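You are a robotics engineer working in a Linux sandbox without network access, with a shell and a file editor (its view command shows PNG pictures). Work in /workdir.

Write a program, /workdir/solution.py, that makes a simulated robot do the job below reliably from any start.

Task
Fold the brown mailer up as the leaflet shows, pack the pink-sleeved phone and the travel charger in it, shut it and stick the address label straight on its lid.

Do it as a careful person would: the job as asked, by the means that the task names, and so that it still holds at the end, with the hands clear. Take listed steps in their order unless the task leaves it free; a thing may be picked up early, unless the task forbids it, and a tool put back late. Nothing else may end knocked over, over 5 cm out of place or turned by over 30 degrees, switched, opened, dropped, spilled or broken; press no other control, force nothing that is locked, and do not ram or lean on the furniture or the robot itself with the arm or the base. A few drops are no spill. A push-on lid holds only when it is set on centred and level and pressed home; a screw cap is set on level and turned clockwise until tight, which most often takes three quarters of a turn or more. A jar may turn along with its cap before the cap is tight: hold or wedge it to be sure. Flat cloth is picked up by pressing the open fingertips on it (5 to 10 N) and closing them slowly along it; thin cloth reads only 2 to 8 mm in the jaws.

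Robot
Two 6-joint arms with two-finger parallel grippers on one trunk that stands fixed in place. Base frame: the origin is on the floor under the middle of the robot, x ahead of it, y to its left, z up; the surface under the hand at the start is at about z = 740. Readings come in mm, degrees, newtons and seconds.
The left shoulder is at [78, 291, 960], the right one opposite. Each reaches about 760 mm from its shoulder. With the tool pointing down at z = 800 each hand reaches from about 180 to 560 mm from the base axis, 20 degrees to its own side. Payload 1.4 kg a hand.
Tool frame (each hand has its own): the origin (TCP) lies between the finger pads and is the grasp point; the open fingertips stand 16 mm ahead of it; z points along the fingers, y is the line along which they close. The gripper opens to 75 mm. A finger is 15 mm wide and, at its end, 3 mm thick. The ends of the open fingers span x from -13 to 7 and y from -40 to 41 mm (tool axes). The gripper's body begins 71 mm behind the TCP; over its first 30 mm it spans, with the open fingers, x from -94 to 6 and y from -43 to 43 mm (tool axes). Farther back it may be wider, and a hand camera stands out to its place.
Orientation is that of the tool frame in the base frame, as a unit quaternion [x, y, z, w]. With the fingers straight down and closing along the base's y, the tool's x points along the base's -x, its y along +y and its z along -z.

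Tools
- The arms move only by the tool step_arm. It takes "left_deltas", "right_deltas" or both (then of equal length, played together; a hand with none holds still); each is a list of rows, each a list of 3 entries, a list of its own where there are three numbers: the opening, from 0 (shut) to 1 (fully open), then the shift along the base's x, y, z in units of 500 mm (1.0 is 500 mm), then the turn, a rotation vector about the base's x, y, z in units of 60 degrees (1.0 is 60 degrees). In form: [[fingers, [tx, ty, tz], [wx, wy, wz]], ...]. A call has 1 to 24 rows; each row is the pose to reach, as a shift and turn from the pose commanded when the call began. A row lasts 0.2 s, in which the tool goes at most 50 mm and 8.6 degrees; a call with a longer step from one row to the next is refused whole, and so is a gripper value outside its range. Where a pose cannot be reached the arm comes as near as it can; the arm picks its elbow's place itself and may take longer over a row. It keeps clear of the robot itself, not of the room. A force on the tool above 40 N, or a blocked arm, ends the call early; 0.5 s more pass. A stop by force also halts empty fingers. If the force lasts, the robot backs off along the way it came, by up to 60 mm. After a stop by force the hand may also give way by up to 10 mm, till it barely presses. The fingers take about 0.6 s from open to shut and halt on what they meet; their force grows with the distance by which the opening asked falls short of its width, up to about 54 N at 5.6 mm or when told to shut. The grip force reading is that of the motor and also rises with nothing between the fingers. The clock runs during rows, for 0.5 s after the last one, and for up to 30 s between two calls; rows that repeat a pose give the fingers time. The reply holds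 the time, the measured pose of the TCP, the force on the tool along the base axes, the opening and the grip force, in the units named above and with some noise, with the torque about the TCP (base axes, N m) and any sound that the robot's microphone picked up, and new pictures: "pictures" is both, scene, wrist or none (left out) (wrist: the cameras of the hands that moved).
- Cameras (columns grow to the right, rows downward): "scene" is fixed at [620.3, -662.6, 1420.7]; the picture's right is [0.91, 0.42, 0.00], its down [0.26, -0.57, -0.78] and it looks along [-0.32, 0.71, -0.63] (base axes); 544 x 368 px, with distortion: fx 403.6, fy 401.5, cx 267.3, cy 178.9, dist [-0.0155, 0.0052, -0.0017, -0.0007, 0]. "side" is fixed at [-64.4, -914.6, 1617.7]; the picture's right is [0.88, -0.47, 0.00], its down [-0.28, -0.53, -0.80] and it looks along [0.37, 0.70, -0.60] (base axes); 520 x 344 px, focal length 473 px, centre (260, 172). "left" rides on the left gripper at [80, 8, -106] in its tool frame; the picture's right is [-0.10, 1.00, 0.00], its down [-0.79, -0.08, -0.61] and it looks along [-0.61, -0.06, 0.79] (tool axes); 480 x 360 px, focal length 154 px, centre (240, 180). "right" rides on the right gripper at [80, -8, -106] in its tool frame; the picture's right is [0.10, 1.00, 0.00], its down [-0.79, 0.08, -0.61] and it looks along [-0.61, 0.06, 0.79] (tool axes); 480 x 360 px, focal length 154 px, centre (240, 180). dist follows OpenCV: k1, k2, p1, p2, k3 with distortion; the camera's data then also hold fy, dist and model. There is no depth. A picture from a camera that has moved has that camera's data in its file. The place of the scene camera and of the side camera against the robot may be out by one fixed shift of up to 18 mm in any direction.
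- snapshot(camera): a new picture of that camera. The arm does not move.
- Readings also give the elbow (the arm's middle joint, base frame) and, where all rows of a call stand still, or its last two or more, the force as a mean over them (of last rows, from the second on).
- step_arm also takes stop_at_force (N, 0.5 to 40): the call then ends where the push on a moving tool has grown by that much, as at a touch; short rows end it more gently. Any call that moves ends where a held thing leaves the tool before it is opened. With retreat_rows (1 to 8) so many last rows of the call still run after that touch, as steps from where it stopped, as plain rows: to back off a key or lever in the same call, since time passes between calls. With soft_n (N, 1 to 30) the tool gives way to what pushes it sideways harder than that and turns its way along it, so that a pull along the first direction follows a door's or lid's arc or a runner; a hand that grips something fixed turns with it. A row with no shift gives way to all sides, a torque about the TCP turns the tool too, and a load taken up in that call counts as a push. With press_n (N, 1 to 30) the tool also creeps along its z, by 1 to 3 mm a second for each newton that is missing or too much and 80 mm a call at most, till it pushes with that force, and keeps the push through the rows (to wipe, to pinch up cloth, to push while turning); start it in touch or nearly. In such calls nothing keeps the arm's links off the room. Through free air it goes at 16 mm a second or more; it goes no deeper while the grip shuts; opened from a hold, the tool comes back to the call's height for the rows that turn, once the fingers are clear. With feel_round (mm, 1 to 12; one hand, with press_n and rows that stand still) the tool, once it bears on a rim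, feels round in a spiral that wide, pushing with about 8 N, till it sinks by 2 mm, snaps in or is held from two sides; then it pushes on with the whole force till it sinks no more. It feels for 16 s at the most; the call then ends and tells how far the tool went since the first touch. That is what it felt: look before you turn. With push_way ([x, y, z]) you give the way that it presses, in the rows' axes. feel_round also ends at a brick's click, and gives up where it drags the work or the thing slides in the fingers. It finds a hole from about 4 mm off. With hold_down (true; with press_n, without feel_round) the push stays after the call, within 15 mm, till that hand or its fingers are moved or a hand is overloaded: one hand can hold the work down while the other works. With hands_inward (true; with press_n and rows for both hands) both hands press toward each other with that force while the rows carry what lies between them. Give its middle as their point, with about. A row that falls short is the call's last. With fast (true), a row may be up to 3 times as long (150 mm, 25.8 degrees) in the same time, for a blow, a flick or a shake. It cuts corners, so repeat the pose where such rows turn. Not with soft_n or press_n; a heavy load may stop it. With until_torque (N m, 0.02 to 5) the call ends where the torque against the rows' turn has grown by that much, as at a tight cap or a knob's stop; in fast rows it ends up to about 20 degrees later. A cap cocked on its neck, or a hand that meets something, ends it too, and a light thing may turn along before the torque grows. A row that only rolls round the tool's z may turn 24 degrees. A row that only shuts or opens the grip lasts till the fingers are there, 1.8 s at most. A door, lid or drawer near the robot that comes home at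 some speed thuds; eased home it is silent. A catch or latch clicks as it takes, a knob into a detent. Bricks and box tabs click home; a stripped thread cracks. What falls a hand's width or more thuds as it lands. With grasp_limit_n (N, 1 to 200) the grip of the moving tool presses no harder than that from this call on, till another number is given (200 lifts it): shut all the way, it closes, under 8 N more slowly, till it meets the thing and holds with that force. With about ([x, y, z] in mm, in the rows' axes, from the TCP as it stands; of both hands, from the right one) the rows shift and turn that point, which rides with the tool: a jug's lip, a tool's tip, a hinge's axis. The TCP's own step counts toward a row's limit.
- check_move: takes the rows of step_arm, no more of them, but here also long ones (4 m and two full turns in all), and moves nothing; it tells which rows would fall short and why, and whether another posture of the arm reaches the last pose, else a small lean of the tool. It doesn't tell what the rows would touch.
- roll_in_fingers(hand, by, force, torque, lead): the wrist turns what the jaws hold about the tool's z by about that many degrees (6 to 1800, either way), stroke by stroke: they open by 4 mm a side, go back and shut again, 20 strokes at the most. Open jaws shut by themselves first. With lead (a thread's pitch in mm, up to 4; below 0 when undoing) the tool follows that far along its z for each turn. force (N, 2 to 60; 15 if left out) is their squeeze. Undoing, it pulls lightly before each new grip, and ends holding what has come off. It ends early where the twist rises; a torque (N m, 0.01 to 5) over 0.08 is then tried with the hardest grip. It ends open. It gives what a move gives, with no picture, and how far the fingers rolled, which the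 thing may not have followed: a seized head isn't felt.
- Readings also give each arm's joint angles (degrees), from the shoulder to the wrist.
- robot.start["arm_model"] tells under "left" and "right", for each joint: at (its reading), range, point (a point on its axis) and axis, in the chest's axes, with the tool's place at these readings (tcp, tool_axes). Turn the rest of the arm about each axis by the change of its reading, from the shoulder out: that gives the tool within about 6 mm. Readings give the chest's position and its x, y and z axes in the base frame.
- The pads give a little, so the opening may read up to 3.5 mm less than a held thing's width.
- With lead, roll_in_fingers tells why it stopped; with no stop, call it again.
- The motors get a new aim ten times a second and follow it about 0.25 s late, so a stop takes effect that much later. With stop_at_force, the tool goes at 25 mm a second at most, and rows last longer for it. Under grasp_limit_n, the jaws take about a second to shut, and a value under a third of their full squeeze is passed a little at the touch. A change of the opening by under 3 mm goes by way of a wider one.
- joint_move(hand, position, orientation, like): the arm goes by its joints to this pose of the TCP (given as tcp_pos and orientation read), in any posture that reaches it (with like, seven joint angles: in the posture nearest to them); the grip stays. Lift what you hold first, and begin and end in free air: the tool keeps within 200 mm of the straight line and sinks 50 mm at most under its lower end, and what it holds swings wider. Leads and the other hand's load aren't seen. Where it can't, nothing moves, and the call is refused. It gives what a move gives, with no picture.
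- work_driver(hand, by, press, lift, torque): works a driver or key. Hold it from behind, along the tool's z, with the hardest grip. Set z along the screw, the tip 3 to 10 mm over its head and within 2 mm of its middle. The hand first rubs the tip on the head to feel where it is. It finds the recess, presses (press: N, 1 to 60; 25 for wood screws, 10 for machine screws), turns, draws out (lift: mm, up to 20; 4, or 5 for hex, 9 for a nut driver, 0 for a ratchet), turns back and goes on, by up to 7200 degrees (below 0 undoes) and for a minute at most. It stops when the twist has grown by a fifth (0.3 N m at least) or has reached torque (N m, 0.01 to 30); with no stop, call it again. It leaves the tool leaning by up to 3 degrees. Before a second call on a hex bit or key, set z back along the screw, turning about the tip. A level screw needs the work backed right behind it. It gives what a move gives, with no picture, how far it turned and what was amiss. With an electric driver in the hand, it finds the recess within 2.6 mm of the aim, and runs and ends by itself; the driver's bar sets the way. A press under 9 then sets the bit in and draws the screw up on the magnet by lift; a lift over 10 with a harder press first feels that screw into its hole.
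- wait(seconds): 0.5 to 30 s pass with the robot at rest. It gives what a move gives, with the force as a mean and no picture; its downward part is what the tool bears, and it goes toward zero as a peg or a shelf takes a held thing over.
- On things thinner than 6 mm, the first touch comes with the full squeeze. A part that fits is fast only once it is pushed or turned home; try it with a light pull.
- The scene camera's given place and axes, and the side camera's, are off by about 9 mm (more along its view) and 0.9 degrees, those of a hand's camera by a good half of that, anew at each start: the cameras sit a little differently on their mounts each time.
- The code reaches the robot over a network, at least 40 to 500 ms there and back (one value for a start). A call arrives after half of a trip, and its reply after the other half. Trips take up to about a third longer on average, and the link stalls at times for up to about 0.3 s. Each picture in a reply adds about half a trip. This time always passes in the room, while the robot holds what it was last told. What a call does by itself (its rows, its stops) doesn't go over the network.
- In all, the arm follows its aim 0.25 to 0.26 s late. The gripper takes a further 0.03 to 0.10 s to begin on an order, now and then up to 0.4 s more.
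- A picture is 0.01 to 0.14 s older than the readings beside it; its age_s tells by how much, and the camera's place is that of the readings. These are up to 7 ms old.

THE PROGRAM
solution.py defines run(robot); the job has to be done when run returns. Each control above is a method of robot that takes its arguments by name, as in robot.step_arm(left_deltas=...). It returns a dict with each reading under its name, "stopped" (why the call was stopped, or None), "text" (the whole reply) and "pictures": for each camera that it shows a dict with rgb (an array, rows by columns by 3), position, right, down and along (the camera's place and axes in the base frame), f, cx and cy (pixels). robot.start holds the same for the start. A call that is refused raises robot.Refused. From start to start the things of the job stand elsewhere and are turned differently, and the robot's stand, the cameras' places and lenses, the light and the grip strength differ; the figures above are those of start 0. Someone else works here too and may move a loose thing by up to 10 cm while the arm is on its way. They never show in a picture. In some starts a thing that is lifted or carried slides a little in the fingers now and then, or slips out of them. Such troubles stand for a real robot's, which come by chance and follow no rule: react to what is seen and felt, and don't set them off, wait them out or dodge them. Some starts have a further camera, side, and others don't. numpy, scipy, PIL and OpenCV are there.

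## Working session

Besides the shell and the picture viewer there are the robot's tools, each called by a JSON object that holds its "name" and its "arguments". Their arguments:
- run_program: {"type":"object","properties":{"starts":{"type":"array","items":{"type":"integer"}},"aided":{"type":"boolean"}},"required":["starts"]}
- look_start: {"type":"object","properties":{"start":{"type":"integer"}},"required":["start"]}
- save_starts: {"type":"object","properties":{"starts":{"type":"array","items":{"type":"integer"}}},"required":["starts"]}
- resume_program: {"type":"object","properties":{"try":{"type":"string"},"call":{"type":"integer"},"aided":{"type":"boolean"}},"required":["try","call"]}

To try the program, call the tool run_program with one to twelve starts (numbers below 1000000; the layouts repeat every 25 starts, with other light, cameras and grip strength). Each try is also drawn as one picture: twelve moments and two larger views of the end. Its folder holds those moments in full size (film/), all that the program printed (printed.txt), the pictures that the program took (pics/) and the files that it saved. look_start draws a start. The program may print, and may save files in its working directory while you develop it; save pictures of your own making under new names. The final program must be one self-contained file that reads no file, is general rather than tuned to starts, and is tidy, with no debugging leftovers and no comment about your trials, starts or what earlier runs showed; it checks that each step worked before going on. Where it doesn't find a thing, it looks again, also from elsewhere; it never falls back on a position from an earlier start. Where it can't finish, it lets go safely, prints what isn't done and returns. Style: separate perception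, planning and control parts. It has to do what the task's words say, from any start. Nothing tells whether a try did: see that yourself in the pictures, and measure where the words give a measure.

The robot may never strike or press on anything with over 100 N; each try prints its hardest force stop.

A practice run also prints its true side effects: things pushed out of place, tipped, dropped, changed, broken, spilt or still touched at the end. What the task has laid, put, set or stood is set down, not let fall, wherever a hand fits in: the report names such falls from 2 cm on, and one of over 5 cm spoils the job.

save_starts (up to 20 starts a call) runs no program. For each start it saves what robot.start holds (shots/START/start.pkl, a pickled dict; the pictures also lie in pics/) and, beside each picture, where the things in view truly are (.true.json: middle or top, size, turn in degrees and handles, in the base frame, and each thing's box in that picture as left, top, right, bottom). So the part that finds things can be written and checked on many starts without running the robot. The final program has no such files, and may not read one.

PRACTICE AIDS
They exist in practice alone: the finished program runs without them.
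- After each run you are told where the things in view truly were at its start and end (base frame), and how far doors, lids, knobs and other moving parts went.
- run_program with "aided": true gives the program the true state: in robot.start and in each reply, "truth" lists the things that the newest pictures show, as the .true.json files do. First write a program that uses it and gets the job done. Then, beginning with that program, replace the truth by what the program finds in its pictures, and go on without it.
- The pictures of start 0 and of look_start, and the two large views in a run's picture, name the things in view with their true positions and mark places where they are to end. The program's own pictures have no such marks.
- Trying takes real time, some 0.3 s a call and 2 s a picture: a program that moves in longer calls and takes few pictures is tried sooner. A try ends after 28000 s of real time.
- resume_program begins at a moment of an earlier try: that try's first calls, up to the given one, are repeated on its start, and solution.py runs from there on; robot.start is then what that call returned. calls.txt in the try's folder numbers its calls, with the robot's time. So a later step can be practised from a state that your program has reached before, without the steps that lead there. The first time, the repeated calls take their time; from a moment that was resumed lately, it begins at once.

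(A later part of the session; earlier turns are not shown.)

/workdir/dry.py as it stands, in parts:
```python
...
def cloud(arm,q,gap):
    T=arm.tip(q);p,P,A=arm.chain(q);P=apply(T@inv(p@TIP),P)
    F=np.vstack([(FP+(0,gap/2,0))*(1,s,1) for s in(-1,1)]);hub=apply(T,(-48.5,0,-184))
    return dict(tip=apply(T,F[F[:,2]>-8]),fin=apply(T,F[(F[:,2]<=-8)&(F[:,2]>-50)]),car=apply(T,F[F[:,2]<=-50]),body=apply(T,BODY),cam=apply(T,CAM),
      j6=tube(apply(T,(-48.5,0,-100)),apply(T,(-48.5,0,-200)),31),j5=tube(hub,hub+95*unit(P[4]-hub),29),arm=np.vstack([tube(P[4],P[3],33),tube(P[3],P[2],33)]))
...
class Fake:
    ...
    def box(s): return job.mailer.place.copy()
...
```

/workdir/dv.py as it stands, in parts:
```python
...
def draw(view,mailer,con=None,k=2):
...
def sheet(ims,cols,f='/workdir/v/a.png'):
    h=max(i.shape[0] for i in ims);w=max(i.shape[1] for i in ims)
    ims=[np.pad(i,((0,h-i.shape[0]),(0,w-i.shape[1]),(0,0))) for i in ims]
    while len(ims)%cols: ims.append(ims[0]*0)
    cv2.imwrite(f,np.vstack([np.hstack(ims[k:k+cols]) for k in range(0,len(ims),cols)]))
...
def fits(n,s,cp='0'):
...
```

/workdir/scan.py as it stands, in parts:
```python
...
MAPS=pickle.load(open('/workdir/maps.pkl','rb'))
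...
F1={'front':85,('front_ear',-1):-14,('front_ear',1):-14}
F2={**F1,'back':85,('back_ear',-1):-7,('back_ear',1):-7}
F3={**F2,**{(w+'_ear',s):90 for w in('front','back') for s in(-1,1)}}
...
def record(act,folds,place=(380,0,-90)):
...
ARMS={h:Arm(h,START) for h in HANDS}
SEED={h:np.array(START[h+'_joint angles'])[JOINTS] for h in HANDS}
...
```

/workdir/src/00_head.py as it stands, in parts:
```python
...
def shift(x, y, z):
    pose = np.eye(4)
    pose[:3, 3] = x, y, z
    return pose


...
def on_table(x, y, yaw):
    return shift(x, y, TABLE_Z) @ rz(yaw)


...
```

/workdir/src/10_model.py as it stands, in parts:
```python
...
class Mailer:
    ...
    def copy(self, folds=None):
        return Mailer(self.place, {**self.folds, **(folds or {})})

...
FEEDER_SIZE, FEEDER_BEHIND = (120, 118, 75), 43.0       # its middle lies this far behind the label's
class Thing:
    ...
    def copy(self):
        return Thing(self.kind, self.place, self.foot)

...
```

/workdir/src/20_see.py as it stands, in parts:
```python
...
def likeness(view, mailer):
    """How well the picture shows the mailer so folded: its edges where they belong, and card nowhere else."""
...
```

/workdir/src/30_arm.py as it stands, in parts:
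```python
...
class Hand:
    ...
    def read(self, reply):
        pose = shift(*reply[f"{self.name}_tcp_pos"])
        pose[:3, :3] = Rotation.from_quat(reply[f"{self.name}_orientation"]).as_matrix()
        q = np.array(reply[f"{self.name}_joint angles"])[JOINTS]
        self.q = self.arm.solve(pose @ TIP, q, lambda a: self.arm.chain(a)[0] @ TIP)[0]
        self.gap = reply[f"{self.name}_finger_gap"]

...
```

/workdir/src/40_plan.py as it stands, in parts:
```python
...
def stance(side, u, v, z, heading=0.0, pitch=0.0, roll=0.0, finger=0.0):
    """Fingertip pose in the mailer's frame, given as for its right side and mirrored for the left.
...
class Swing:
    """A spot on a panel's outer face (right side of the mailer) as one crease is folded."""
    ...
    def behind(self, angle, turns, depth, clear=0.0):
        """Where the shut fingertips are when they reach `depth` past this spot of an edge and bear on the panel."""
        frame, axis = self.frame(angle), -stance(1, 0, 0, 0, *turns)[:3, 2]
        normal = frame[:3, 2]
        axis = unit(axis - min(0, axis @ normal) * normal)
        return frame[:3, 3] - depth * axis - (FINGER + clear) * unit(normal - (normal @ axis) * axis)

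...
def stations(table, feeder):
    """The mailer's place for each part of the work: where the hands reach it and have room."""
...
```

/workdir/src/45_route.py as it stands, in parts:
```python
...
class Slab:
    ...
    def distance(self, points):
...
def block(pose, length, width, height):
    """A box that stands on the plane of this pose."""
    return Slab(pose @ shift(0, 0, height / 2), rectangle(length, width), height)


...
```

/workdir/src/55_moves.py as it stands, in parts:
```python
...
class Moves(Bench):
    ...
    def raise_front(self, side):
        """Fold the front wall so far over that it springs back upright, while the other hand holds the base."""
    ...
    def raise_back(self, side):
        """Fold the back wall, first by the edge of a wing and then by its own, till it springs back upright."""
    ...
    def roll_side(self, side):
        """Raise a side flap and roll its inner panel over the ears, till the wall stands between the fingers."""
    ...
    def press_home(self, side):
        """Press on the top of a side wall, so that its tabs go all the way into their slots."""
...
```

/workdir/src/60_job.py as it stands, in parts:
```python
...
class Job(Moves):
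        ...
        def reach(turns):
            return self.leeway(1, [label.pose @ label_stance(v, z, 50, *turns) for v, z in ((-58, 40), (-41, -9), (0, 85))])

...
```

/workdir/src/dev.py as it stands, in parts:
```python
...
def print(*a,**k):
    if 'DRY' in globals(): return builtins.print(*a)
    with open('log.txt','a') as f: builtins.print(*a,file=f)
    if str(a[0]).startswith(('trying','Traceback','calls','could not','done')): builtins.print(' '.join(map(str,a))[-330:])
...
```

```bash
cd /workdir && cat scan.py; cat dry.py; cat t54.py; cat dv.py
```

```text
# scan.py: kinematic scans of composite moves (exec it)
import sys,glob,pickle,numpy as np
G=globals()
for f in sorted(glob.glob('/workdir/src/[0-9]*.py')): exec(compile(open(f).read().replace("if router.lack > 3: print('   tight route', side, round(router.lack))","REC['lack']=max(REC['lack'],router.lack)"),f,'exec'))
np.set_printoptions(precision=0,suppress=True,linewidth=200)
tell=lambda *a,**k:None
START=pickle.load(open('/workdir/shots/2/start.pkl','rb'))
MAPS=pickle.load(open('/workdir/maps.pkl','rb'))
class FR:
    start=START
REC={}
def dmove(self,paths,**o):
    for name,s in paths.items():
        H=self[name];rows,end=H.rows([s] if isinstance(s,Stop) else s);A=np.array([a for a,_ in rows])
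        m=np.minimum(A-H.arm.limits[0],H.arm.limits[1]-A);m[:,2]-=10
        if m.min()<REC['margin'][0]: REC['margin']=(m.min(),name[0]+str(m.min(0).argmin()),sys._getframe(1).f_code.co_name,sys._getframe(1).f_lineno)
        O=self[HANDS[1-HANDS.index(name)]];oc,orr=balls(O.arm,O.plan,O.opening)
        for q,g in rows[::2]:
            c,r=balls(H.arm,q,g);fn=sys._getframe(1).f_code.co_name
            d=(ROBOT_STAND.distance(c)-r).min()
            if d<REC['stand'][0]: REC['stand']=(d,fn)
            if JOB.feeder is not None and fn not in('peel_label',):
                d=(block(JOB.feeder@shift(0,-6,0),FEEDER_SIZE[0],FEEDER_SIZE[1]+12,75).distance(c)-r).min()
                if d<REC['feeder'][0]: REC['feeder']=(d,fn)
        REC['rows']+=len(rows)
        H.goal,H.push,H.plan,H.lead=end;H.q=H.plan.copy();H.aim,H.opening=rows[-1];H.gap=H.opening
    REC['calls']+=1
Rig.move=dmove;Rig.settle=lambda *a,**k:None
def attempt(act,place,folds={},label=None,errors=None):
    global JOB
    REC.update(margin=(99,),stand=(99,),feeder=(99,),lack=0,rows=0,calls=0)
    JOB=job=Job(FR);job.mailer=Mailer(place,folds)
    for h in HANDS:
        H=job.rig[h]
        if errors is not None: H.arm.set_errors(errors[h]);H.forget_aim()
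    if label is not None: job.note_feeder(Thing(LABEL,label))
    try:
        job.park(-1,1);REC.update(lack=0);act(job)
    except Trouble as e:
        import traceback;return 'FAIL '+' '.join(f'{f.name}:{f.lineno}' for f in traceback.extract_tb(e.__traceback__)[2:-2])+' '+str(e)[4:9]
    f=lambda t:' '.join(f'{x:.0f}' if isinstance(x,float) else str(x) for x in t)
    return f"m[{f(REC['margin'])}] "+' '.join(f"{k}[{f(REC[k])}]" for k in('stand','feeder') if REC[k][0]<25)+(f" lack {REC['lack']:.0f}" if REC['lack']>3 else '')
F1={'front':85,('front_ear',-1):-14,('front_ear',1):-14}
F2={**F1,'back':85,('back_ear',-1):-7,('back_ear',1):-7}
F3={**F2,**{(w+'_ear',s):90 for w in('front','back') for s in(-1,1)}}
F4={**F3,'front':89,**{(c,s):90 for c in('outer','top','inner') for s in(-1,1)}}
F5={**F4,('wing',1):92,('wing',-1):92}
F6={**F5,'back':90,'lid':90,'tuck':90}
def ears(j):
    for w,s in (('front',-1),('front',1),('back',1),('back',-1)): j.fold_ear(s,w)
STEPS={'front':(lambda j:j.raise_front(-1),{}),'frontR':(lambda j:j.raise_front(1),{}),'back':(lambda j:j.raise_back(-1),F1),'backR':(lambda j:j.raise_back(1),F1),'ears':(ears,F2),
 'sideR':(lambda j:(j.roll_side(1),j.press_home(1)),F3),'sideL':(lambda j:(j.roll_side(-1),j.press_home(-1)),F3),
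 'wings':(lambda j:(j.fold_wing(1),j.fold_wing(-1)),F4),'lid':(lambda j:(j.crank_tuck(1),j.shut_lid(-1)),F5)}
def scan(step,places,label=None):
    for p in places: print(step,p,attempt(STEPS[step][0],p,STEPS[step][1],label),flush=True)
def record(act,folds,place=(380,0,-90)):
    "stops of a composite move in the mailer's frame, per hand"
    global JOB
    S={h:[] for h in HANDS};B=inv(on_table(*place));keep=Rig.move,Bench.travel,Bench.park,Moves.push_round
    def mv(self,paths,**o):
        f=sys._getframe(1)
        while f.f_code.co_name in('tr','pr','<genexpr>'): f=f.f_back
        for n,s in paths.items():
            H=self[n]
            for x in ([s] if isinstance(s,Stop) else s):
                S[n].append((B@x.pose,B[:3,:3]@np.array(x.push,float),x.gap if x.gap is not None else H.opening,f.f_code.co_name));H.goal=x.pose;H.opening=H.gap=S[n][-1][2]
    def tr(self,side,stop,*then,**o): mv(self.rig,{SIDE_HAND[side]:[stop,*then]})
    Rig.move,Bench.travel,Bench.park=mv,tr,lambda *a:None;pp=Hand.pose;Hand.pose=property(lambda s:s.goal)
    JOB=job=Job(FR);job.mailer=Mailer(place,folds)
    try: act(job)
    finally: Rig.move,Bench.travel,Bench.park,Moves.push_round=keep;Hand.pose=pp
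    for h in HANDS:
        out=[]
        for s in S[h]:
            if not out or np.abs(difference(s[0],out[-1][0])/(18,18,18,7,7,7)).max()>1 or np.abs(s[1]-out[-1][1]).max()>3: out.append(s)
        S[h]=out
    return S
ARMS={h:Arm(h,START) for h in HANDS}
SEED={h:np.array(START[h+'_joint angles'])[JOINTS] for h in HANDS}
def judge(S,place,feeder=None):
    B=on_table(*place);best=(99,'');st=99;fd=99
    for h in HANDS:
        A=ARMS[h];q=SEED[h]
        for P,F,g,fn in S[h]:
            q,miss=A.reach(B@P,q)
            if miss>1: return -9,h[0]+'x'+fn[:3],st,fd
            aim=q+(COMPLIANCE+FLEX)*(A.levers(q)@(B[:3,:3]@F));m=np.minimum(aim-A.limits[0],A.limits[1]-aim)
            if m.min()<best[0]: best=(m.min(),h[0]+str(m.argmin())+fn[:3])
            c,r=balls(A,q,g);st=min(st,(ROBOT_STAND.distance(c)-r).min())
            if feeder is not None: fd=min(fd,(feeder.distance(c)-r).min())
    return (*best,st,fd)
def table(S,xs,ys,yaws):
    for w in yaws:
        print('yaw',w,' y=',ys)
        for x in xs:
            R=[judge(S,(x,y,w)) for y in ys]
            print(f'  {x}',' '.join(f'{m:3.0f}{t:5}'+(f's{s:<3.0f}' if s<15 and m>-9 else '    ') for m,t,s,_ in R),flush=True)
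# dry.py: kinematic dry run of solution.py's experiment (no robot); prints joint margins (-v all) and clearances (-cN: below N mm)
import sys,numpy as np
sys.modules['sol']=type(sys)('sol')
G=sys.modules['sol'].__dict__;exec(compile(open('/workdir/solution.py').read(),'solution.py','exec'),G)
globals().update({k:v for k,v in G.items() if not k.startswith('__')})
LV=np.array([(0,-7,4,3),(20,-28,4,5.5),(45,-50,4,11),(55,-70,5,22),(62,-100,6,24),(75,-100,6,24)],float)
def _finger():
    P=[]
    for z in np.r_[np.arange(0,55,3.),55,58,62,68,75]:
        x0,x1,t=[np.interp(z,LV[:,0],LV[:,k]) for k in (1,2,3)]
        P+=[(x,y,-z) for x in np.linspace(x0,x1,int((x1-x0)/6)+2) for y in (0,t)]
    return np.array(P)
FP=_finger();_g=lambda *r:np.stack(np.meshgrid(*r),-1).reshape(-1,3)
BODY=_g(np.linspace(-100,3,16),np.linspace(-43,43,12),[-84,-100,-116.]);CAM=np.vstack([_g(*[[-12,0,12.]]*3)+(83,0,-135),_g(np.arange(-20,80,8.),[0],[-135])])
def tube(a,b,r):
    w=unit(b-a);e=unit(np.cross(w,(.3,.5,.8)));f=np.cross(w,e);t=np.arange(0,360,20)
    return np.vstack([a+s*(b-a)+k*r*(np.outer(cosd(t),e)+np.outer(sind(t),f)) for s in np.linspace(0,1,int(np.linalg.norm(b-a)/12)+2) for k in ((1,.5) if s in(0,1) else (1,))])
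def cloud(arm,q,gap):
    T=arm.tip(q);p,P,A=arm.chain(q);P=apply(T@inv(p@TIP),P)
    F=np.vstack([(FP+(0,gap/2,0))*(1,s,1) for s in(-1,1)]);hub=apply(T,(-48.5,0,-184))
    return dict(tip=apply(T,F[F[:,2]>-8]),fin=apply(T,F[(F[:,2]<=-8)&(F[:,2]>-50)]),car=apply(T,F[F[:,2]<=-50]),body=apply(T,BODY),cam=apply(T,CAM),
      j6=tube(apply(T,(-48.5,0,-100)),apply(T,(-48.5,0,-200)),31),j5=tube(hub,hub+95*unit(P[4]-hub),29),arm=np.vstack([tube(P[4],P[3],33),tube(P[3],P[2],33)]))
HULL={n:cv2.convexHull(p.outline[:,:2].astype(np.float32))[:,0].astype(float) for n,p in PANELS.items()}
def dist(P,name,frame,far=40):
    L=apply(inv(frame),P);L=L[np.abs(L[:,2])<far]
    if not len(L): return far
    h=HULL[name];e=np.roll(h,-1,0)-h;w=L[:,None,:2]-h
    d=np.linalg.norm(w-np.clip((w*e).sum(-1)/(e*e).sum(-1),0,1)[...,None]*e,axis=-1).min(1)
    d[(e[:,0]*w[...,1]-e[:,1]*w[...,0]>=0).all(1)]=0
    return np.hypot(d,np.maximum(np.abs(L[:,2])-1.5,0)).min()
nm=lambda n:n if isinstance(n,str) else n[0]+'LR'[n[1]>0]
def clearance(C,mailer,show,ignore=()):
    out={}
    for n,f in mailer.frames().items():
        if nm(n) in ignore or n in ignore or n[0] in ignore: continue
        for k,P in C.items():
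            if k=='tip' or (k=='fin' and abs(f[2,2])>.99 and f[2,3]<745): continue
            d=dist(P,n,f)
            if d<show: out[k+'/'+nm(n)]=d
    for k,P in C.items():
        if k not in('tip','fin') and P[:,2].min()-TABLE_Z<show: out[k+'/table']=P[:,2].min()-TABLE_Z
    return out
class Fake:
    truth={};n=0;log=[{}];tag='';all=False
    def angles(s): return ''
    def snapshot(s,**k): pass
    def wait(s,**k): pass
    def box(s): return job.mailer.place.copy()
SHOW=([float(a[2:]) for a in sys.argv if a.startswith('-c')]+[0])[0]
def fr_width(): return sys._getframe(2).f_locals['thing'].kind.size[1]
def dmove(self,paths,**o):
    import traceback;from scipy.spatial import cKDTree
    fr=traceback.extract_stack()[-2];where=f'{fr.name}:{fr.lineno}'
    for name,s in paths.items():
        H=self[name];rows,end=H.rows([s] if isinstance(s,Stop) else s)
        A=np.array([a for a,_ in rows]);m=np.minimum(A-H.arm.limits[0],H.arm.limits[1]-A).min(0)
        step=np.abs(np.diff(np.vstack([H.aim,A]),axis=0)).max()
        if m.min()<4 or step>20 or '-v' in sys.argv: print('   ',where,name,len(rows),'q',A[-1],'margin',m.min().round(1),m.argmin(),'step',step.round())
        if SHOW:
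            O=self[HANDS[1-HANDS.index(name)]];T=cKDTree(np.vstack(list(cloud(O.arm,O.arm.solve(O.goal,O.plan)[0],O.opening).values())));res={}
            keep=H.push,H.aim;H.push=np.zeros(3);H.aim=H.arm.solve(H.goal,H.plan)[0];free=H.rows([x._replace(push=(0,0,0)) for x in ([s] if isinstance(s,Stop) else s)])[0];H.push,H.aim=keep
            for i,(q,gap) in enumerate(free):
                C=cloud(H.arm,q,gap);c=clearance(C,job.mailer,SHOW,getattr(job,'ignore',()))
                for k,P in C.items():
                    d=T.query(P)[0].min()
                    if d<SHOW+5: c[k+'/OTHER']=d
                if C['cam'][:,0].mean()<205 and C['cam'][:,2].mean()<880: c['camx']=C['cam'][:,0].mean()
                for k,d in c.items():
                    if d<res.get(k,(1e9,))[0]: res[k]=(d,i)
            if res: print('  ',where,name[0],len(free),' '.join(f'{k}:{d:.0f}@{i}' for k,(d,i) in sorted(res.items(),key=lambda x:x[1])[:7]))
        H.goal,H.push,H.plan,H.lead=end;H.q=H.plan.copy();H.aim,H.opening=rows[-1];H.gap=H.opening
        if fr.name=='pick' and H.gap==0: H.gap=fr_width()
Rig.move=dmove;Rig.settle=lambda *a,**k:None
Bench.inspect=lambda s,*a:s.park(-1,1);Job.look_again=lambda *a:True;Bench.search=lambda s,k,*a:s.things[k];Rig.anchor=lambda s,n:setattr(s[n],'astray',False);G['shows']=lambda *a:False;Job.label_on_lid=lambda s:(20,0,0);Rig.look=lambda *a:None
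G['checkpoint']=lambda *a:None;G['DRY']=True
if '-t' not in sys.argv: G['tell']=lambda job,tag,*a,**k:None
job=restore(Fake());job.rig.robot.log=[{'o':{}}]
if __name__=='__main__':
    try: experiment(job,job.rig.robot);print('dry ok')
    except Trouble as e:
        import traceback;print([f'{f.name}:{f.lineno}' for f in traceback.extract_tb(e.__traceback__)],e,[H.plan for H in job.rig.hands.values()])
exec(open('scan.py').read())
for k in range(25):
    e,room,b,th=MAPS[k];T=object.__new__(Table);T.edge,T.room=e,np.array(room,np.float32);F=on_table(*th['label'])@shift(0,FEEDER_BEHIND,0)
    ST=stations(T,F);goal=np.array(ST['front'],float);s=''
    for fd in (None,F):
        p=np.array(b,float);n=[]
        for i in range(8):
            W=Slide(T,p,goal,fd);cage,pl=W.first_stroke();n.append(len(pl))
            if len(pl)<2: break
            p=pl[-1].copy();p[2]=wrap(p[2])
            if len(pl)==len(W.places): n.append('ok');break
        s+=str(n)
    print(k,s,'%.0f'%ST['sides'][1],end=' | ')
import pickle,glob
for f in ['00_head','10_model','20_see','30_arm','40_plan','45_route']: exec(open(f'/workdir/src/{f}.py').read())
np.set_printoptions(precision=1,suppress=True,linewidth=200)
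def rlog(n,s=None): return pickle.load(open(sorted(glob.glob(f'/workdir/runs/{n:03d}_start{"*" if s is None else s}'))[0]+'/log.pkl','rb'))
def tool(o,h):
    T=shift(*o[h+'_tcp_pos']);T[:3,:3]=Rotation.from_quat(o[h+'_orientation']).as_matrix();return T
def draw(view,mailer,con=None,k=2):
    I=cv2.resize((255*(view.rgb[...,::-1]/255.)**.75).astype(np.uint8),None,fx=k,fy=k,interpolation=cv2.INTER_CUBIC)
    P=lambda p:tuple(np.round(((p+.5)*k-.5)*8).astype(int).tolist())
    for ol in mailer.outlines():
        for a,b in zip(ol,np.roll(ol,-1,0)):
            pts=a+(b-a)*np.linspace(0,1,12)[:,None];ok=view.sees(pts,-100);px=view.project(pts[ok])
            for p,q in zip(px,px[1:]): cv2.line(I,P(p),P(q),(255,80,0),1,cv2.LINE_AA,3)
    if con is not None:
        for p in con.edges[con.found]: cv2.circle(I,P(p),10,(0,0,255),-1,cv2.LINE_AA,3)
    return I[::-1,::-1].copy() if view.name in HANDS else I
def sheet(ims,cols,f='/workdir/v/a.png'):
    h=max(i.shape[0] for i in ims);w=max(i.shape[1] for i in ims)
    ims=[np.pad(i,((0,h-i.shape[0]),(0,w-i.shape[1]),(0,0))) for i in ims]
    while len(ims)%cols: ims.append(ims[0]*0)
    cv2.imwrite(f,np.vstack([np.hstack(ims[k:k+cols]) for k in range(0,len(ims),cols)]))
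def views(n,s=None,cam=None):
    "all snapshots of a run as (call, View, reply)"
    for e in rlog(n,s):
        if 'left_tcp_pos' in e['o']: last=e['o']
        if e['f']=='snapshot':
            for c,p in e['o']['pictures'].items():
                if cam in (None,c):
                    V=View(c,p)
                    if c in HANDS: V.pivot=np.array(last[c+'_tcp_pos'])
                    yield e['n'],V,{**last,**e['o']}
def calibrated(n,s,count=9):
    "views of a run with poses calibrated against the true blank"
    L=rlog(n,s);st=L[0]['o'];b=[t for t in st['truth'] if t['name']=='brown mailer'][0];M=Mailer((*b['centre'][:2],b['yaw']));out=[]
    for h in HANDS:
        H=Hand(h,st);S=[];Vs=list(views(n,s,h))
        for k,V,o in Vs:
            H.read(o);V.read,V.q=V.pose,H.q;V.pose=H.arm.camera(H.q,V.read)
            if len(S)<count:
                c=align(V,M)
                if c is not None: S.append((V.q,V.read,V,c))
        H.arm.calibrate(S,find_fingertips([x[2] for x in S]))
        for k,V,o in Vs: V.pose=H.arm.camera(V.q,V.read);V.slack=np.array([1.2]*3+[.3]*3);out.append((k,V,o))
    return M,sorted(out,key=lambda x:x[0])
NAMES={'front':'front wall','back':'back wall','lid':'lid','tuck':'tuck flap'}
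for sd,w in SIDE_HAND.items(): NAMES.update({('front_ear',sd):w+' front ear',('back_ear',sd):w+' back ear',('wing',sd):w+' lid wing',('outer',sd):w+' outer wall',('top',sd):w+' wall top',('inner',sd):w+' inner wall'})
def true_mailer(T):
    b=T['brown mailer'];return Mailer((*b['centre'][:2],b['yaw']),{k:T.get('brown mailer '+n,{}).get('now',0) for k,n in NAMES.items()})
def fits(n,s,cp='0'):
    "inspections of a run: call, views, prior mailer, fitted mailer, true mailer (in the program's frame)"
    L=rlog(n,s);d=pickle.load(open(sorted(glob.glob(f'/workdir/runs/{n:03d}_start{s}'))[0]+f'/cp_{cp}.pkl','rb')) if isinstance(cp,str) else cp
    H={}
    for h in HANDS:
        a=object.__new__(Arm);a.__dict__.update(d['job'][2]['rig'][2]['hands'][h][2]['arm'][2]);H[h]=object.__new__(Hand);H[h].name,H[h].arm=h,a
    T=dict(d['truth']);pics={}
    for e in L:
        o=e['o']
        for t in o.get('truth') or []: T[t['name']]=t
        if 'left_tcp_pos' in o and 'left_joint angles' in o: last=o
        if e['f']=='snapshot': pics.update({c:(p,last) for c,p in o['pictures'].items()})
        if 'fit' in e:
            Vs=[]
            for h in HANDS:
                V=View(h,pics[h][0]);H[h].read(pics[h][1]);V.read,V.q=V.pose,H[h].q;V.pose=H[h].arm.camera(V.q,V.read);V.pivot=H[h].arm.tip(V.q)[:3,3];V.slack=np.array([1.2]*3+[.3]*3);Vs.append(V)
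            f=e['fit'];yield e['n'],Vs,Mailer(f[2],f[3]),Mailer(f[0],f[1]),true_mailer(T)
```

```bash
cd /workdir && cat > t57.py <<'E'
# right hand to feeder clearance of each composite move at its station, on the 25 layouts
exec(open('scan.py').read())
src=open('dry.py').read();exec(src[src.index('LV='):src.index('HULL=')])
names=sys.argv[1].split(',');only=[int(a) for a in sys.argv[2:]] or range(25)
A={'front':('front',lambda j:j.raise_front(1),{}),'back':('back',lambda j:j.raise_back(1),F1),'ears':('ears',ears,F2),'side':('sides',lambda j:(j.roll_side(1),j.press_home(1)),F3)}
for n in names:
    st,act,folds=A[n];S=record(act,folds)['right']
    for k in only:
        e,room,b,th=MAPS[k];T=object.__new__(Table);T.edge,T.room=e,np.array(room,np.float32);F=on_table(*th['label'])@shift(0,FEEDER_BEHIND,0)
        P=stations(T,F)[st];B=on_table(*P);box=block(F,*FEEDER_SIZE);q=SEED['right'];res={}
        for i,(p,f,g,fn) in enumerate(S):
            q,miss=ARMS['right'].reach(B@p,q)
            for part,C in cloud(ARMS['right'],q,g).items():
                d=box.distance(C).min()
                if d<res.get(fn,(30,))[0]: res[fn]=(round(d),part,i,tuple(np.round(p[:3,3]).astype(int).tolist()))
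        if res: print(n,k,np.round(F[:2,3]),np.round(P),res)
E
python3 t57.py back
```

```text
back 0 [ 356. -323.] [ 388.   42. -100.] {'raise_back': (16, 'cam', 22, (155, 192, 19))}
back 2 [ 369. -350.] [ 388.   13. -100.] {'raise_back': (7, 'cam', 22, (155, 192, 19))}
back 3 [ 425. -351.] [ 388.   29. -100.] {'raise_back': (18, 'cam', 22, (155, 192, 19))}
back 5 [ 477. -270.] [ 388.  110. -100.] {'crank': (30, 'j6', 6, (146, 76, 14)), 'raise_back': (-3, 'body', 21, (175, 162, 49))}
back 8 [ 510. -335.] [ 388.   33. -100.] {'raise_back': (-6, 'body', 22, (155, 192, 19)), 'push_round': (24, 'body', 24, (126, 183, 49))}
back 9 [ 398. -324.] [ 388.   47. -100.] {'raise_back': (7, 'cam', 22, (155, 192, 19))}
back 11 [ 476. -211.] [ 388.  170. -100.] {'raise_back': (4, 'body', 21, (175, 162, 49))}
back 13 [ 426. -293.] [ 388.   86. -100.] {'raise_back': (8, 'cam', 22, (155, 192, 19))}
back 15 [ 401. -292.] [ 388.   86. -100.] {'raise_back': (26, 'cam', 21, (175, 162, 49))}
back 16 [ 384. -330.] [ 388.   38. -100.] {'raise_back': (19, 'cam', 22, (155, 192, 19))}
back 17 [ 373. -281.] [ 388.   87. -100.] {'raise_back': (7, 'cam', 22, (155, 192, 19))}
back 18 [ 439. -414.] [ 388.  -10. -100.] {'raise_back': (30, 'cam', 22, (155, 192, 19))}
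back 19 [ 337. -355.] [ 388.    6. -100.] {'raise_back': (21, 'cam', 21, (175, 162, 49))}
back 20 [ 458. -404.] [ 388.  -10. -100.] {'raise_back': (15, 'body', 21, (175, 162, 49))}
back 23 [ 391. -292.] [ 388.   74. -100.] {'raise_back': (6, 'cam', 22, (155, 192, 19))}
```

```bash
cd /workdir && cat > t58.py <<'E'
exec(open('scan.py').read())
src=open('dry.py').read();exec(src[src.index('LV='):src.index('HULL=')])
wing=Swing(("wing", 1), -78, 48, "back")
for turns in ((0,10,55),(0,10,47),(0,10,40),(-15,10,50),(15,10,50),(0,0,50),(0,20,50)):
  for ang,back in ((14,0),(14,30),(18,0)):
    p=stance(1,*wing.behind(ang,turns,14,4),*turns)@shift(0,0,-back);out=[]
    for k in (0,2,5,8,9,11,13,17,20,23):
        e,room,b,th=MAPS[k];T=object.__new__(Table);T.edge,T.room=e,np.array(room,np.float32);F=on_table(*th['label'])@shift(0,FEEDER_BEHIND,0)
        P=stations(T,F)['back'];B=on_table(*P);box=block(F,*FEEDER_SIZE)
        q,miss=ARMS['right'].reach(B@p,SEED['right']);A=ARMS['right']
        d=min((box.distance(C).min(),part) for part,C in cloud(A,q,0).items())
        out.append('%d:%.0f%s/m%.0f'%(k,d[0],d[1][0],np.abs(q-A.limits).min() if miss<1 else -9))
    print(turns,ang,back,p[:3,3],' '.join(out))
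E
python3 t58.py
```

```text
(0, 10, 55) 14 0 [128. 192.  19.] 0:38c/m37 2:34c/m35 5:33b/m41 8:9j/m36 9:31c/m37 11:30c/m45 13:30c/m39 17:34c/m39 20:42j/m34 23:31c/m39
(0, 10, 55) 14 30 [153. 189.  36.] 0:23c/m36 2:20c/m34 5:14b/m39 8:-3b/m35 9:22c/m36 11:22c/m43 13:23c/m38 17:20c/m38 20:34b/m34 23:21c/m37
(0, 10, 55) 18 0 [128. 190.  28.] 0:39c/m37 2:35c/m35 5:32b/m41 8:16j/m36 9:34c/m37 11:33c/m45 13:33c/m39 17:36c/m39 20:48j/m34 23:34c/m39
(0, 10, 47) 14 0 [130. 192.  18.] 0:50c/m45 2:47c/m44 5:35b/m49 8:21b/m45 9:45c/m45 11:44c/m52 13:45c/m47 17:47c/m47 20:60j/m43 23:45c/m47
(0, 10, 47) 14 30 [152. 189.  38.] 0:44c/m44 2:42c/m43 5:18b/m47 8:13b/m44 9:43c/m44 11:37b/m51 13:43c/m46 17:42c/m46 20:41b/m42 23:42c/m46
(0, 10, 47) 18 0 [130. 191.  27.] 0:53c/m45 2:51c/m44 5:34b/m49 8:22b/m45 9:50c/m45 11:50c/m52 13:50c/m47 17:51c/m47 20:62b/m43 23:50c/m47
(0, 10, 40) 14 0 [132. 193.  18.] 0:64c/m52 2:61c/m51 5:38b/m55 8:28b/m52 9:60c/m53 11:60c/m53 13:60c/m54 17:61c/m54 20:66b/m50 23:60c/m54
(0, 10, 40) 14 30 [151. 189.  40.] 0:62c/m52 2:60c/m50 5:31b/m55 8:27b/m51 9:60c/m52 11:49b/m58 13:60c/m54 17:61c/m54 20:54b/m50 23:60c/m53
(0, 10, 40) 18 0 [132. 191.  27.] 0:68c/m52 2:67c/m51 5:39b/m56 8:32b/m52 9:66c/m53 11:63b/m54 13:66c/m54 17:67c/m54 20:68b/m50 23:66c/m54
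(-15, 10, 50) 14 0 [130. 194.  18.] 0:69c/m50 2:66c/m48 5:30j/m55 8:7b/m50 9:67b/m51 11:41j/m60 13:57b/m54 17:67c/m54 20:42j/m46 23:66b/m53
(-15, 10, 50) 14 30 [152. 184.  37.] 0:57c/m49 2:57c/m47 5:11b/m54 8:4b/m48 9:46b/m49 11:31b/m59 13:35b/m52 17:57c/m52 20:34b/m45 23:45b/m51
(-15, 10, 50) 18 0 [131. 192.  28.] 0:71c/m50 2:69c/m48 5:30b/m56 8:9b/m50 9:65b/m51 11:48j/m60 13:56b/m54 17:69c/m54 20:49j/m47 23:64b/m53
(15, 10, 50) 14 0 [129. 191.  18.] 0:49c/m35 2:35c/m30 5:27c/m39 8:24b/m34 9:21c/m36 11:16c/m30 13:15c/m39 17:36c/m39 20:46c/m25 23:20c/m38
(15, 10, 50) 14 30 [152. 193.  37.] 0:49c/m30 2:35c/m23 5:26c/m39 8:3b/m28 9:21c/m31 11:16c/m36 13:16c/m37 17:36c/m37 20:37c/m17 23:20c/m36
(15, 10, 50) 18 0 [129. 189.  28.] 0:50c/m35 2:37c/m30 5:34c/m39 8:24b/m34 9:26c/m36 11:23c/m32 13:23c/m39 17:39c/m39 20:50c/m25 23:25c/m38
(0, 0, 50) 14 0 [129. 191.  18.] 0:56c/m39 2:49c/m39 5:37b/m42 8:17j/m39 9:46c/m40 11:45c/m45 13:45c/m41 17:50c/m41 20:59j/m38 23:46c/m41
(0, 0, 50) 14 30 [152. 191.  37.] 0:54c/m39 2:48c/m38 5:23b/m41 8:4b/m39 9:46c/m39 11:37b/m44 13:44c/m40 17:49c/m40 20:38b/m37 23:45c/m40
(0, 0, 50) 18 0 [129. 190.  27.] 0:61c/m39 2:55c/m39 5:36b/m42 8:20b/m39 9:53c/m40 11:52c/m45 13:51c/m41 17:56c/m41 20:60b/m38 23:53c/m41
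(0, 20, 50) 14 0 [129. 193.  18.] 0:42c/m44 2:39c/m43 5:31b/m49 8:20b/m44 9:37c/m45 11:39c/m54 13:40c/m48 17:40c/m48 20:50j/m41 23:37c/m47
(0, 20, 50) 14 30 [152. 186.  37.] 0:22c/m43 2:22c/m41 5:8b/m48 8:10b/m43 9:25c/m43 11:31b/m52 13:30c/m46 17:22c/m46 20:37b/m40 23:24c/m45
(0, 20, 50) 18 0 [129. 191.  28.] 0:42c/m45 2:40c/m43 5:31b/m49 8:21b/m44 9:39c/m45 11:40c/m54 13:42c/m48 17:40c/m48 20:56j/m41 23:39c/m47
```

```bash
cd /workdir && sed -n '/^class Contour/,$p' src/20_see.py | head -330
```

```text
class Contour:
    """Points of a model's silhouette in one view, matched to the picture's edges."""

    def __init__(self, view, model, reach):
        self.view, self.parts, pixels, normals = view, [], [], []
        frames = model.frames()
        for name, local, outward, along in self.rim(model):
            points = apply(frames[name], local)
            px = view.project(points)
            normal = unit(view.project(points + along) - px)[:, ::-1] * (1, -1)
            normal *= np.sign(np.sum(normal * (view.project(points + outward) - px), -1, keepdims=True))
            keep = view.sees(points) & self.exposed(px, normal)
            self.parts.append((name, local[keep]))
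            pixels.append(px[keep])
            normals.append(normal[keep])
        self.normals = np.vstack(normals)
        self.edges, self.found = self._search(np.vstack(pixels), reach)

    def exposed(self, pixels, normals):
        return True

    def _search(self, pixels, reach):
        view, count = self.view, len(pixels)
        if count == 0:
            return pixels, np.zeros(0, bool)
        steps = np.arange(-reach - 4, reach + 5)
        line = pixels[:, None] + steps[None, :, None] * self.normals[:, None]
        inside, outside = view.sample(self.inside, line), view.sample(self.outside, line)
        score = (inside[:, 1:-7] + inside[:, 2:-6]) / 2 * np.maximum(outside[:, 6:-2], outside[:, 8:])
        steps = steps[4:-4]
        best = np.argmax(score * (1 - 0.4 * np.abs(steps) / reach), axis=1)
        found = score[np.arange(count), best] > 0.55
        fine = steps[best][:, None] + np.arange(-3, 3.01, 0.25)
        red = view.sample(view.red, pixels[:, None] + fine[..., None] * self.normals[:, None])
        drop = np.abs(red[:, 4:] - red[:, :-4])
        weight = np.maximum(drop - 0.7 * drop.max(1, keepdims=True), 0) + 1e-6
        offset = np.sum(weight * fine[:, 2:-2], 1) / weight.sum(1)
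        return pixels + offset[:, None] * self.normals, found

    def points(self, frames):
        return np.vstack([apply(frames[name], local) for name, local in self.parts])

    def gaps(self, frames, pose):
        """Distance in pixels from each matched model point to its edge."""
        return np.sum((self.view.project(self.points(frames), pose) - self.edges) * self.normals, -1)[self.found]


class MailerContour(Contour):
    def rim(self, mailer):
        view = self.view
        self.inside, self.outside, self.cover = view.card, view.backdrop, view.cover(mailer)
        for name, frame in mailer.frames().items():
            panel = PANELS[name]
            outward = panel.normals @ frame[:3, :3].T
            to_camera = unit(view.pose[:3, 3] - apply(frame, panel.points))
            lit_rim = (np.sum(to_camera * outward, -1) > 0) & (outward[:, 2] > 0.5)
            face = np.sign(to_camera @ frame[:3, 2]) * np.where(lit_rim, -1, 1)
            yield name, panel.points + np.outer(face, (0, 0, CARD / 2)), outward, np.cross(frame[:3, 2], outward)

    def exposed(self, pixels, normals):
        return self.view.sample(self.cover, pixels + 2.2 * normals) < 0.3


class ThingContour(Contour):
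    """The rim of a thing's top face, which is brighter than its sides."""

    def rim(self, thing):
        view, pose = self.view, thing.pose
        length, width, height = thing.kind.size
        corners = rectangle(length, width) + (0, 0, height)
        red = cv2.GaussianBlur(view.red, (0, 0), 0.8) + 1
        bright = ramp(red / cv2.dilate(red, np.ones((9, 9))), 0.66, 0.8)
        around = [1 - bright, view.card, view.mat] + [view.pink] * (thing.kind is CHARGER)
        self.inside, self.outside = bright * (view.pale if thing.kind is PHONE else view.white), np.max(around, axis=0)
        for a, b in zip(corners, np.roll(corners, -1, axis=0)):
            along = pose[:3, :3] @ unit(b - a)
            yield "body", np.linspace(a + 7 * unit(b - a), b - 7 * unit(b - a), 20), np.cross(along, (0, 0, 1)), along


class Fit:
    """Adjusts a model's place, its folds and the cameras' poses till the model lies on the pictures.

    place_slack, fold_slack and each view's slack are the expected errors of the starting values.
    """

    def __init__(self, views, model, place_slack=(5, 5, 2), fold_slack=None, reaches=(20, 12, 7, 4, 3)):
        self.views, self.start = views, model
        self.names = list(fold_slack or {})
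        self.poses = [view.pose for view in views]
        self.slack = np.concatenate([place_slack, [fold_slack[n] for n in self.names]] + [v.slack for v in views])
        self.slack = np.maximum(self.slack, 1e-3)
        state = np.zeros(len(self.slack))
        contour = MailerContour if isinstance(model, Mailer) else ThingContour
        for reach in reaches:
            self._adopt(state)
            self.contours = [contour(view, self.model, reach) for view in views]
            state = self._improve(state, max(0.6, reach / 5))
        self._adopt(state)
        gaps = self._gaps(state)
        self.inliers = int(np.sum(np.abs(gaps) < 1.5))
        self.share = self.inliers / max(len(gaps), 1)
        self.found = self.inliers / max(sum(len(c.found) for c in self.contours), 1)
        self.fold_doubt = dict(zip(self.names, self.doubt[3:]))

    def _unpack(self, state):
        model = self.start.copy()
        model.place += state[:3]
        for name, change in zip(self.names, state[3:]):
            model.folds[name] += change
        errors = state[3 + len(self.names):].reshape(-1, 6)
        return model, [nudge(e, v.pivot) @ pose for e, v, pose in zip(errors, self.views, self.poses)]

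    def _adopt(self, state):
        self.model, poses = self._unpack(state)
        for view, pose in zip(self.views, poses):
            view.pose = pose

    def _gaps(self, state):
        model, poses = self._unpack(state)
        frames = model.frames()
        return np.concatenate([c.gaps(frames, pose) for c, pose in zip(self.contours, poses)])

    def _improve(self, state, scale):
        gaps = self._gaps(state)
        slope = np.column_stack([(self._gaps(state + step) - gaps) / 0.05 for step in 0.05 * np.eye(len(state))])
        change = np.zeros(len(state))
        for width in scale * np.array([4, 3, 2, 1.5, 1, 1]):
            weight = 1 / (1 + ((gaps + slope @ change) / width) ** 2) ** 2 / (2.5 * scale) ** 2
            hessian = slope.T @ (slope * weight[:, None]) + np.diag(self.slack ** -2)
            change = -np.linalg.solve(hessian, slope.T @ (weight * gaps) + state / self.slack ** 2)
        self.covariance = np.linalg.inv(hessian)
        self.doubt = np.sqrt(np.diag(self.covariance))
        return state + change


def hidden(eye, points, frames):
    """Which of the points lie behind a panel."""
    behind = np.zeros(len(points), bool)
    for name, frame in frames.items():
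        a, b = apply(inv(frame), eye), apply(inv(frame), points)
        crossing = (a[2] * b[:, 2] < 0) & (np.abs(b[:, 2]) > CARD / 2)
        behind[crossing] |= PANELS[name].covers(a + (b[crossing] - a) * (a[2] / (a[2] - b[crossing, 2:])))
    return behind


def likeness(view, mailer):
    """How well the picture shows the mailer so folded: its edges where they belong, and card nowhere else."""
    frames, eye = mailer.frames(), view.pose[:3, 3]
    points, along = [], []
    for name, frame in frames.items():
        free = PANELS[name].points[:, 1] > 0.1
        points.append(apply(frame, PANELS[name].points[free]))
        along.append(np.cross(frame[:3, 2], PANELS[name].normals[free] @ frame[:3, :3].T))
    points, along = np.vstack(points), np.vstack(along)
    keep = view.sees(points, 4) & ~hidden(eye, points, frames)
    if not keep.any():
        return 0.0
    px = view.project(points[keep])
    tangent = view.project(points[keep] + along[keep]) - px
    scale = np.linalg.norm(points[keep] - eye, axis=1) / view.focal[0]
    line = px[:, None] + np.arange(-2, 2.1, 1)[:, None] * (unit(tangent)[:, None, ::-1] * (1, -1))
    shade = np.log(view.sample(view.red, line) + 8)
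    edges = ramp(np.abs(shade[:, 2:] - shade[:, :-2]).max(1), 0.04, 0.2) - 0.45
    edges *= view.sample(view.card, line).max(1) * np.minimum(np.linalg.norm(tangent, axis=1) * scale, 1)
    area = np.sum(view.cover(mailer) * (view.card - view.backdrop))
    return float(edges.sum() + area * np.sum((eye - mailer.pose[:3, 3]) ** 2) / view.focal[0] ** 2 / 120)


def read_fold(views, mailer, choices):
    """The mailer with that one of these sets of folds which fits the pictures best."""
    return max((mailer.copy(folds) for folds in choices), key=lambda trial: sum(likeness(view, trial) for view in views))


def read_mailer(views, mailer, choices):
    """Fit of the mailer near where it is thought to be, with the best of each list of folds."""
    for _ in range(3):
        slack = {name: 5 for name, angle in mailer.folds.items() if angle and name[0] not in ("top", "inner")}
        fit = Fit(views, mailer, (12, 12, 5), slack)
        mailer = Mailer(fit.model.place, mailer.folds)
        read = fit.model
        for folds in choices:
            read = read_fold(views, read, [{}] + folds)
        changes = {name: angle for name, angle in read.folds.items() if abs(angle - fit.model.folds[name]) > 9}
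        if not changes:
            break
        mailer = mailer.copy(changes)
    return fit


def cells(points):
    """Row and column of points on the table's grid."""
    return np.clip(np.round((np.asarray(points)[..., :2] - GRID[0, 0]) / CELL).astype(int), 0, np.array(GRID.shape[:2]) - 1)


def paint(polygons, mask=None, origin=GRID[0, 0]):
    mask = np.zeros(GRID.shape[:2], np.float32) if mask is None else mask
    for polygon in polygons:
        cv2.fillPoly(mask, [np.round((polygon[:, 1::-1] - origin[::-1]) / CELL * 16).astype(np.int32)], 1, shift=4)
    return mask


def stencil(polygons, yaw, ring=0):
    """Weights that average over these polygons, turned by yaw, less the average over a ring of cells round them."""
    half = int(np.linalg.norm(np.vstack(polygons), axis=1).max() / CELL) + ring + 2
    mask = paint([apply(rz(yaw), p) for p in polygons], np.zeros((2 * half + 1,) * 2, np.float32), np.full(2, -half * CELL))
    if not ring:
        return mask / mask.sum()
    around = cv2.dilate(mask, cv2.getStructuringElement(cv2.MORPH_ELLIPSE, (2 * ring + 1,) * 2)) - mask
    return mask / mask.sum() - around / around.sum()


def match(layers, yaws, allowed=True):
    """The place (x, y, yaw) at which the layers' stencils cover most of their images, and that score.

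    A layer is (image on the table's grid, polygons, width of the ring round them).
    """
    best = (None, -np.inf)
    for yaw in yaws:
        score = sum(cv2.filter2D(image, -1, stencil(polygons, yaw, ring), borderType=cv2.BORDER_CONSTANT)
                    for image, polygons, ring in layers) * allowed
        cell = np.unravel_index(score.argmax(), score.shape)
        if score[cell] > best[1]:
            best = (np.array([*GRID[cell], yaw]), float(score[cell]))
    return best


def find_mailer(view, mailer, yaws=range(-180, 180, 6)):
    """Fit of the mailer, folded as given, wherever it lies in this view, or None."""
    eye = view.pose[:3, 3]
    shadows = [apply(inv(mailer.pose), eye + (outline - eye) * (TABLE_Z - eye[2]) / (outline[:, 2:] - eye[2]))
               for outline in mailer.outlines()]
    place, _ = match([(view.from_above(view.card - view.mat), shadows, 5)], yaws)
    fit = Fit([view], Mailer(place, mailer.folds), (25, 25, 8), reaches=(12, 7, 4, 3, 3))
    return fit if fit.inliers > 50 and fit.share > 0.7 else None


def align(view, blank, reaches=(24, 16, 10, 6, 4, 3, 3)):
    """Correct a view's pose by the flat blank in it; returns the covariance of that pose, or None."""
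    start = view.pose
    if view.name in HANDS:
        view.slack = np.array([10.0] * 3 + [4.0] * 3)
    for tilt in ((0, 0, 0), (5, 0, 0), (-5, 0, 0), (0, 5, 0), (0, -5, 0)):
        view.pose = start @ turn(tilt)
        fit = Fit([view], blank, (0, 0, 0), reaches=reaches)
        if fit.inliers > 70 and fit.share > 0.93 and fit.found > 0.45:
            return fit.covariance[3:, 3:]
    view.pose = start
    return None


def find_thing(view, kind, foot=None):
    """Fit of the phone, the charger or the label on its feeder wherever it lies in this view, or None."""
    height = (foot or kind.foot) + kind.size[2]
    body = [rectangle(*kind.size[:2])]
    if kind is LABEL:
        feeder = [rectangle(20, 100, side * 48, FEEDER_BEHIND) for side in (-1, 1)] + [rectangle(110, 50, 0, 72)]
        layers = [(view.from_above(view.white, height), body, 3), (view.from_above(view.dark, height), feeder, 0)]
    elif foot:
        inside, around = (view.pale, view.card) if kind is PHONE else (view.white, view.card + view.pink)
        layers = [(view.from_above(inside - around, height), body, 2)]
    else:
        layers = [(view.from_above(getattr(view, kind.colour) - view.mat, height), body, 4)]
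    place, score = match(layers, range(-180, 180 if kind is LABEL else 0, 10), GRID[..., 0] < 720)
    fit = Fit([view], Thing(kind, place, foot), (12, 12, 8), reaches=(8, 5, 3, 3))
    fit.score = score #dev
    return fit if score > (0.8 if kind is PHONE else 1.2) and fit.inliers > 50 else None


def shows(view, thing):
    """Whether the view shows a thing's colour where its top would be."""
    length, width, height = thing.kind.size
    points = [(x * length, y * width, height) for x in np.linspace(-0.4, 0.4, 7) for y in np.linspace(-0.1, 0.4, 7)]
    return view.sample(getattr(view, thing.kind.colour), view.project(apply(thing.pose, points))).mean() > 0.45


def find_fingertips(views):
    """Pixels of both open fingertips: the dark spikes that stay put while the scene behind changes."""
    top, left, zoom = 120, 170, 6
    grey = np.median([view.rgb[top:top + 80, left:left + 140].mean(-1) for view in views], axis=0)
    large = cv2.resize(grey.astype(np.float32), None, fx=zoom, fy=zoom, interpolation=cv2.INTER_CUBIC)
    dark = large < (np.percentile(grey[55:], 8) + np.median(grey[:25])) / 2
    labels = cv2.connectedComponents(dark.astype(np.uint8))[1]
    tips = []
    for half in np.split(labels[-1], 2):
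        rows, columns = np.nonzero(labels == np.bincount(half[half > 0], minlength=1).argmax())
        end = rows < rows.min() + 1.5 * zoom
        tips.append(((columns[end].mean() + 0.5) / zoom - 0.5 + left, rows.min() / zoom - 0.5 + top))
    return np.array(tips)


class Table:
    """Where the table is clear: its near edge, and each cell's distance from all that must stay put."""

    def __init__(self, views, blank, goods):
        mat = np.max([view.from_above(view.mat) * (np.linalg.norm(GRID - view.pose[:2, 3], axis=-1) < 1.8 * (view.pose[2, 3] - TABLE_Z))
                      for view in views], axis=0) > 0.6
        ahead = mat[:, np.abs(GRID[0, :, 1]) < 280]
        self.edge = float(np.percentile(GRID[ahead.argmax(0), 0, 0], 35))
        loose = cv2.dilate(paint(blank.outlines() + [thing.outline() for thing in goods]), np.ones((9, 9))) > 0
        clear = (mat | loose | (GRID[..., 0] < self.edge + 16)) & (GRID[..., 0] > STAND_FRONT)
        clear = cv2.medianBlur(clear.astype(np.uint8), 5)
        self.room = cv2.distanceTransform(clear, cv2.DIST_L2, 5) * CELL

    def room_at(self, points):
        return self.room[tuple(np.moveaxis(cells(points), -1, 0))]
```

```bash
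cd /workdir && cat > t59.py <<'E'
exec(open('dv.py').read())
ch=[[{'back':a} for a in (0, 12, 24, 40, 52, 66, 76, 85)],[{('back_ear',1):a} for a in (-7,20,35)]]
ims=[]
for n,Vs,prior,fit,true in fits(78,8):
    if n in(167,195,265,295):
        true.place=true.place+(-10.5,-2,-.3)
        print(n,prior.folds['back'],fit.folds['back'],true.folds['back'],prior.place,fit.place,true.place)
        for base in (true,fit):
            print('  ',[round(sum(likeness(v,base.copy({'back':a})) for v in Vs)) for a in (0,6,12,18,24,30,40)])
        if n in(167,295): ims+=[draw(v,true,k=1.5) for v in Vs]
sheet(ims,2)
E
sed -i 's/fx=k,fy=k/fx=k,fy=k/' dv.py; python3 t59.py
```

```text
167 24 0 18.6 [ 386.5   28.  -100.4] [ 390.6   30.  -100.6] [ 390.5   28.  -100.3]
   [1183, 1073, 1020, 980, 951, 917, 873]
   [1176, 1071, 1026, 986, 962, 924, 880]
195 24 0 20.5 [ 390.6   30.  -100.6] [ 392.3   31.  -101. ] [ 390.5   28.  -100.3]
   [1095, 993, 939, 898, 870, 837, 794]
   [1097, 995, 953, 919, 896, 860, 825]
265 19.966990028827453 20.060307454594525 24.2 [ 388.    29.4 -100. ] [ 410.    26.6 -100.5] [ 386.5   30.  -100.3]
   [1049, 916, 860, 831, 805, 784, 746]
   [853, 827, 780, 764, 754, 747, 729]
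295 21.991763643246173 0 23.9 [ 376.3   30.9 -102.2] [ 404.6   26.3 -101.7] [ 380.5   30.  -101.3]
   [1103, 977, 934, 894, 860, 833, 777]
   [942, 928, 877, 853, 843, 821, 799]
```

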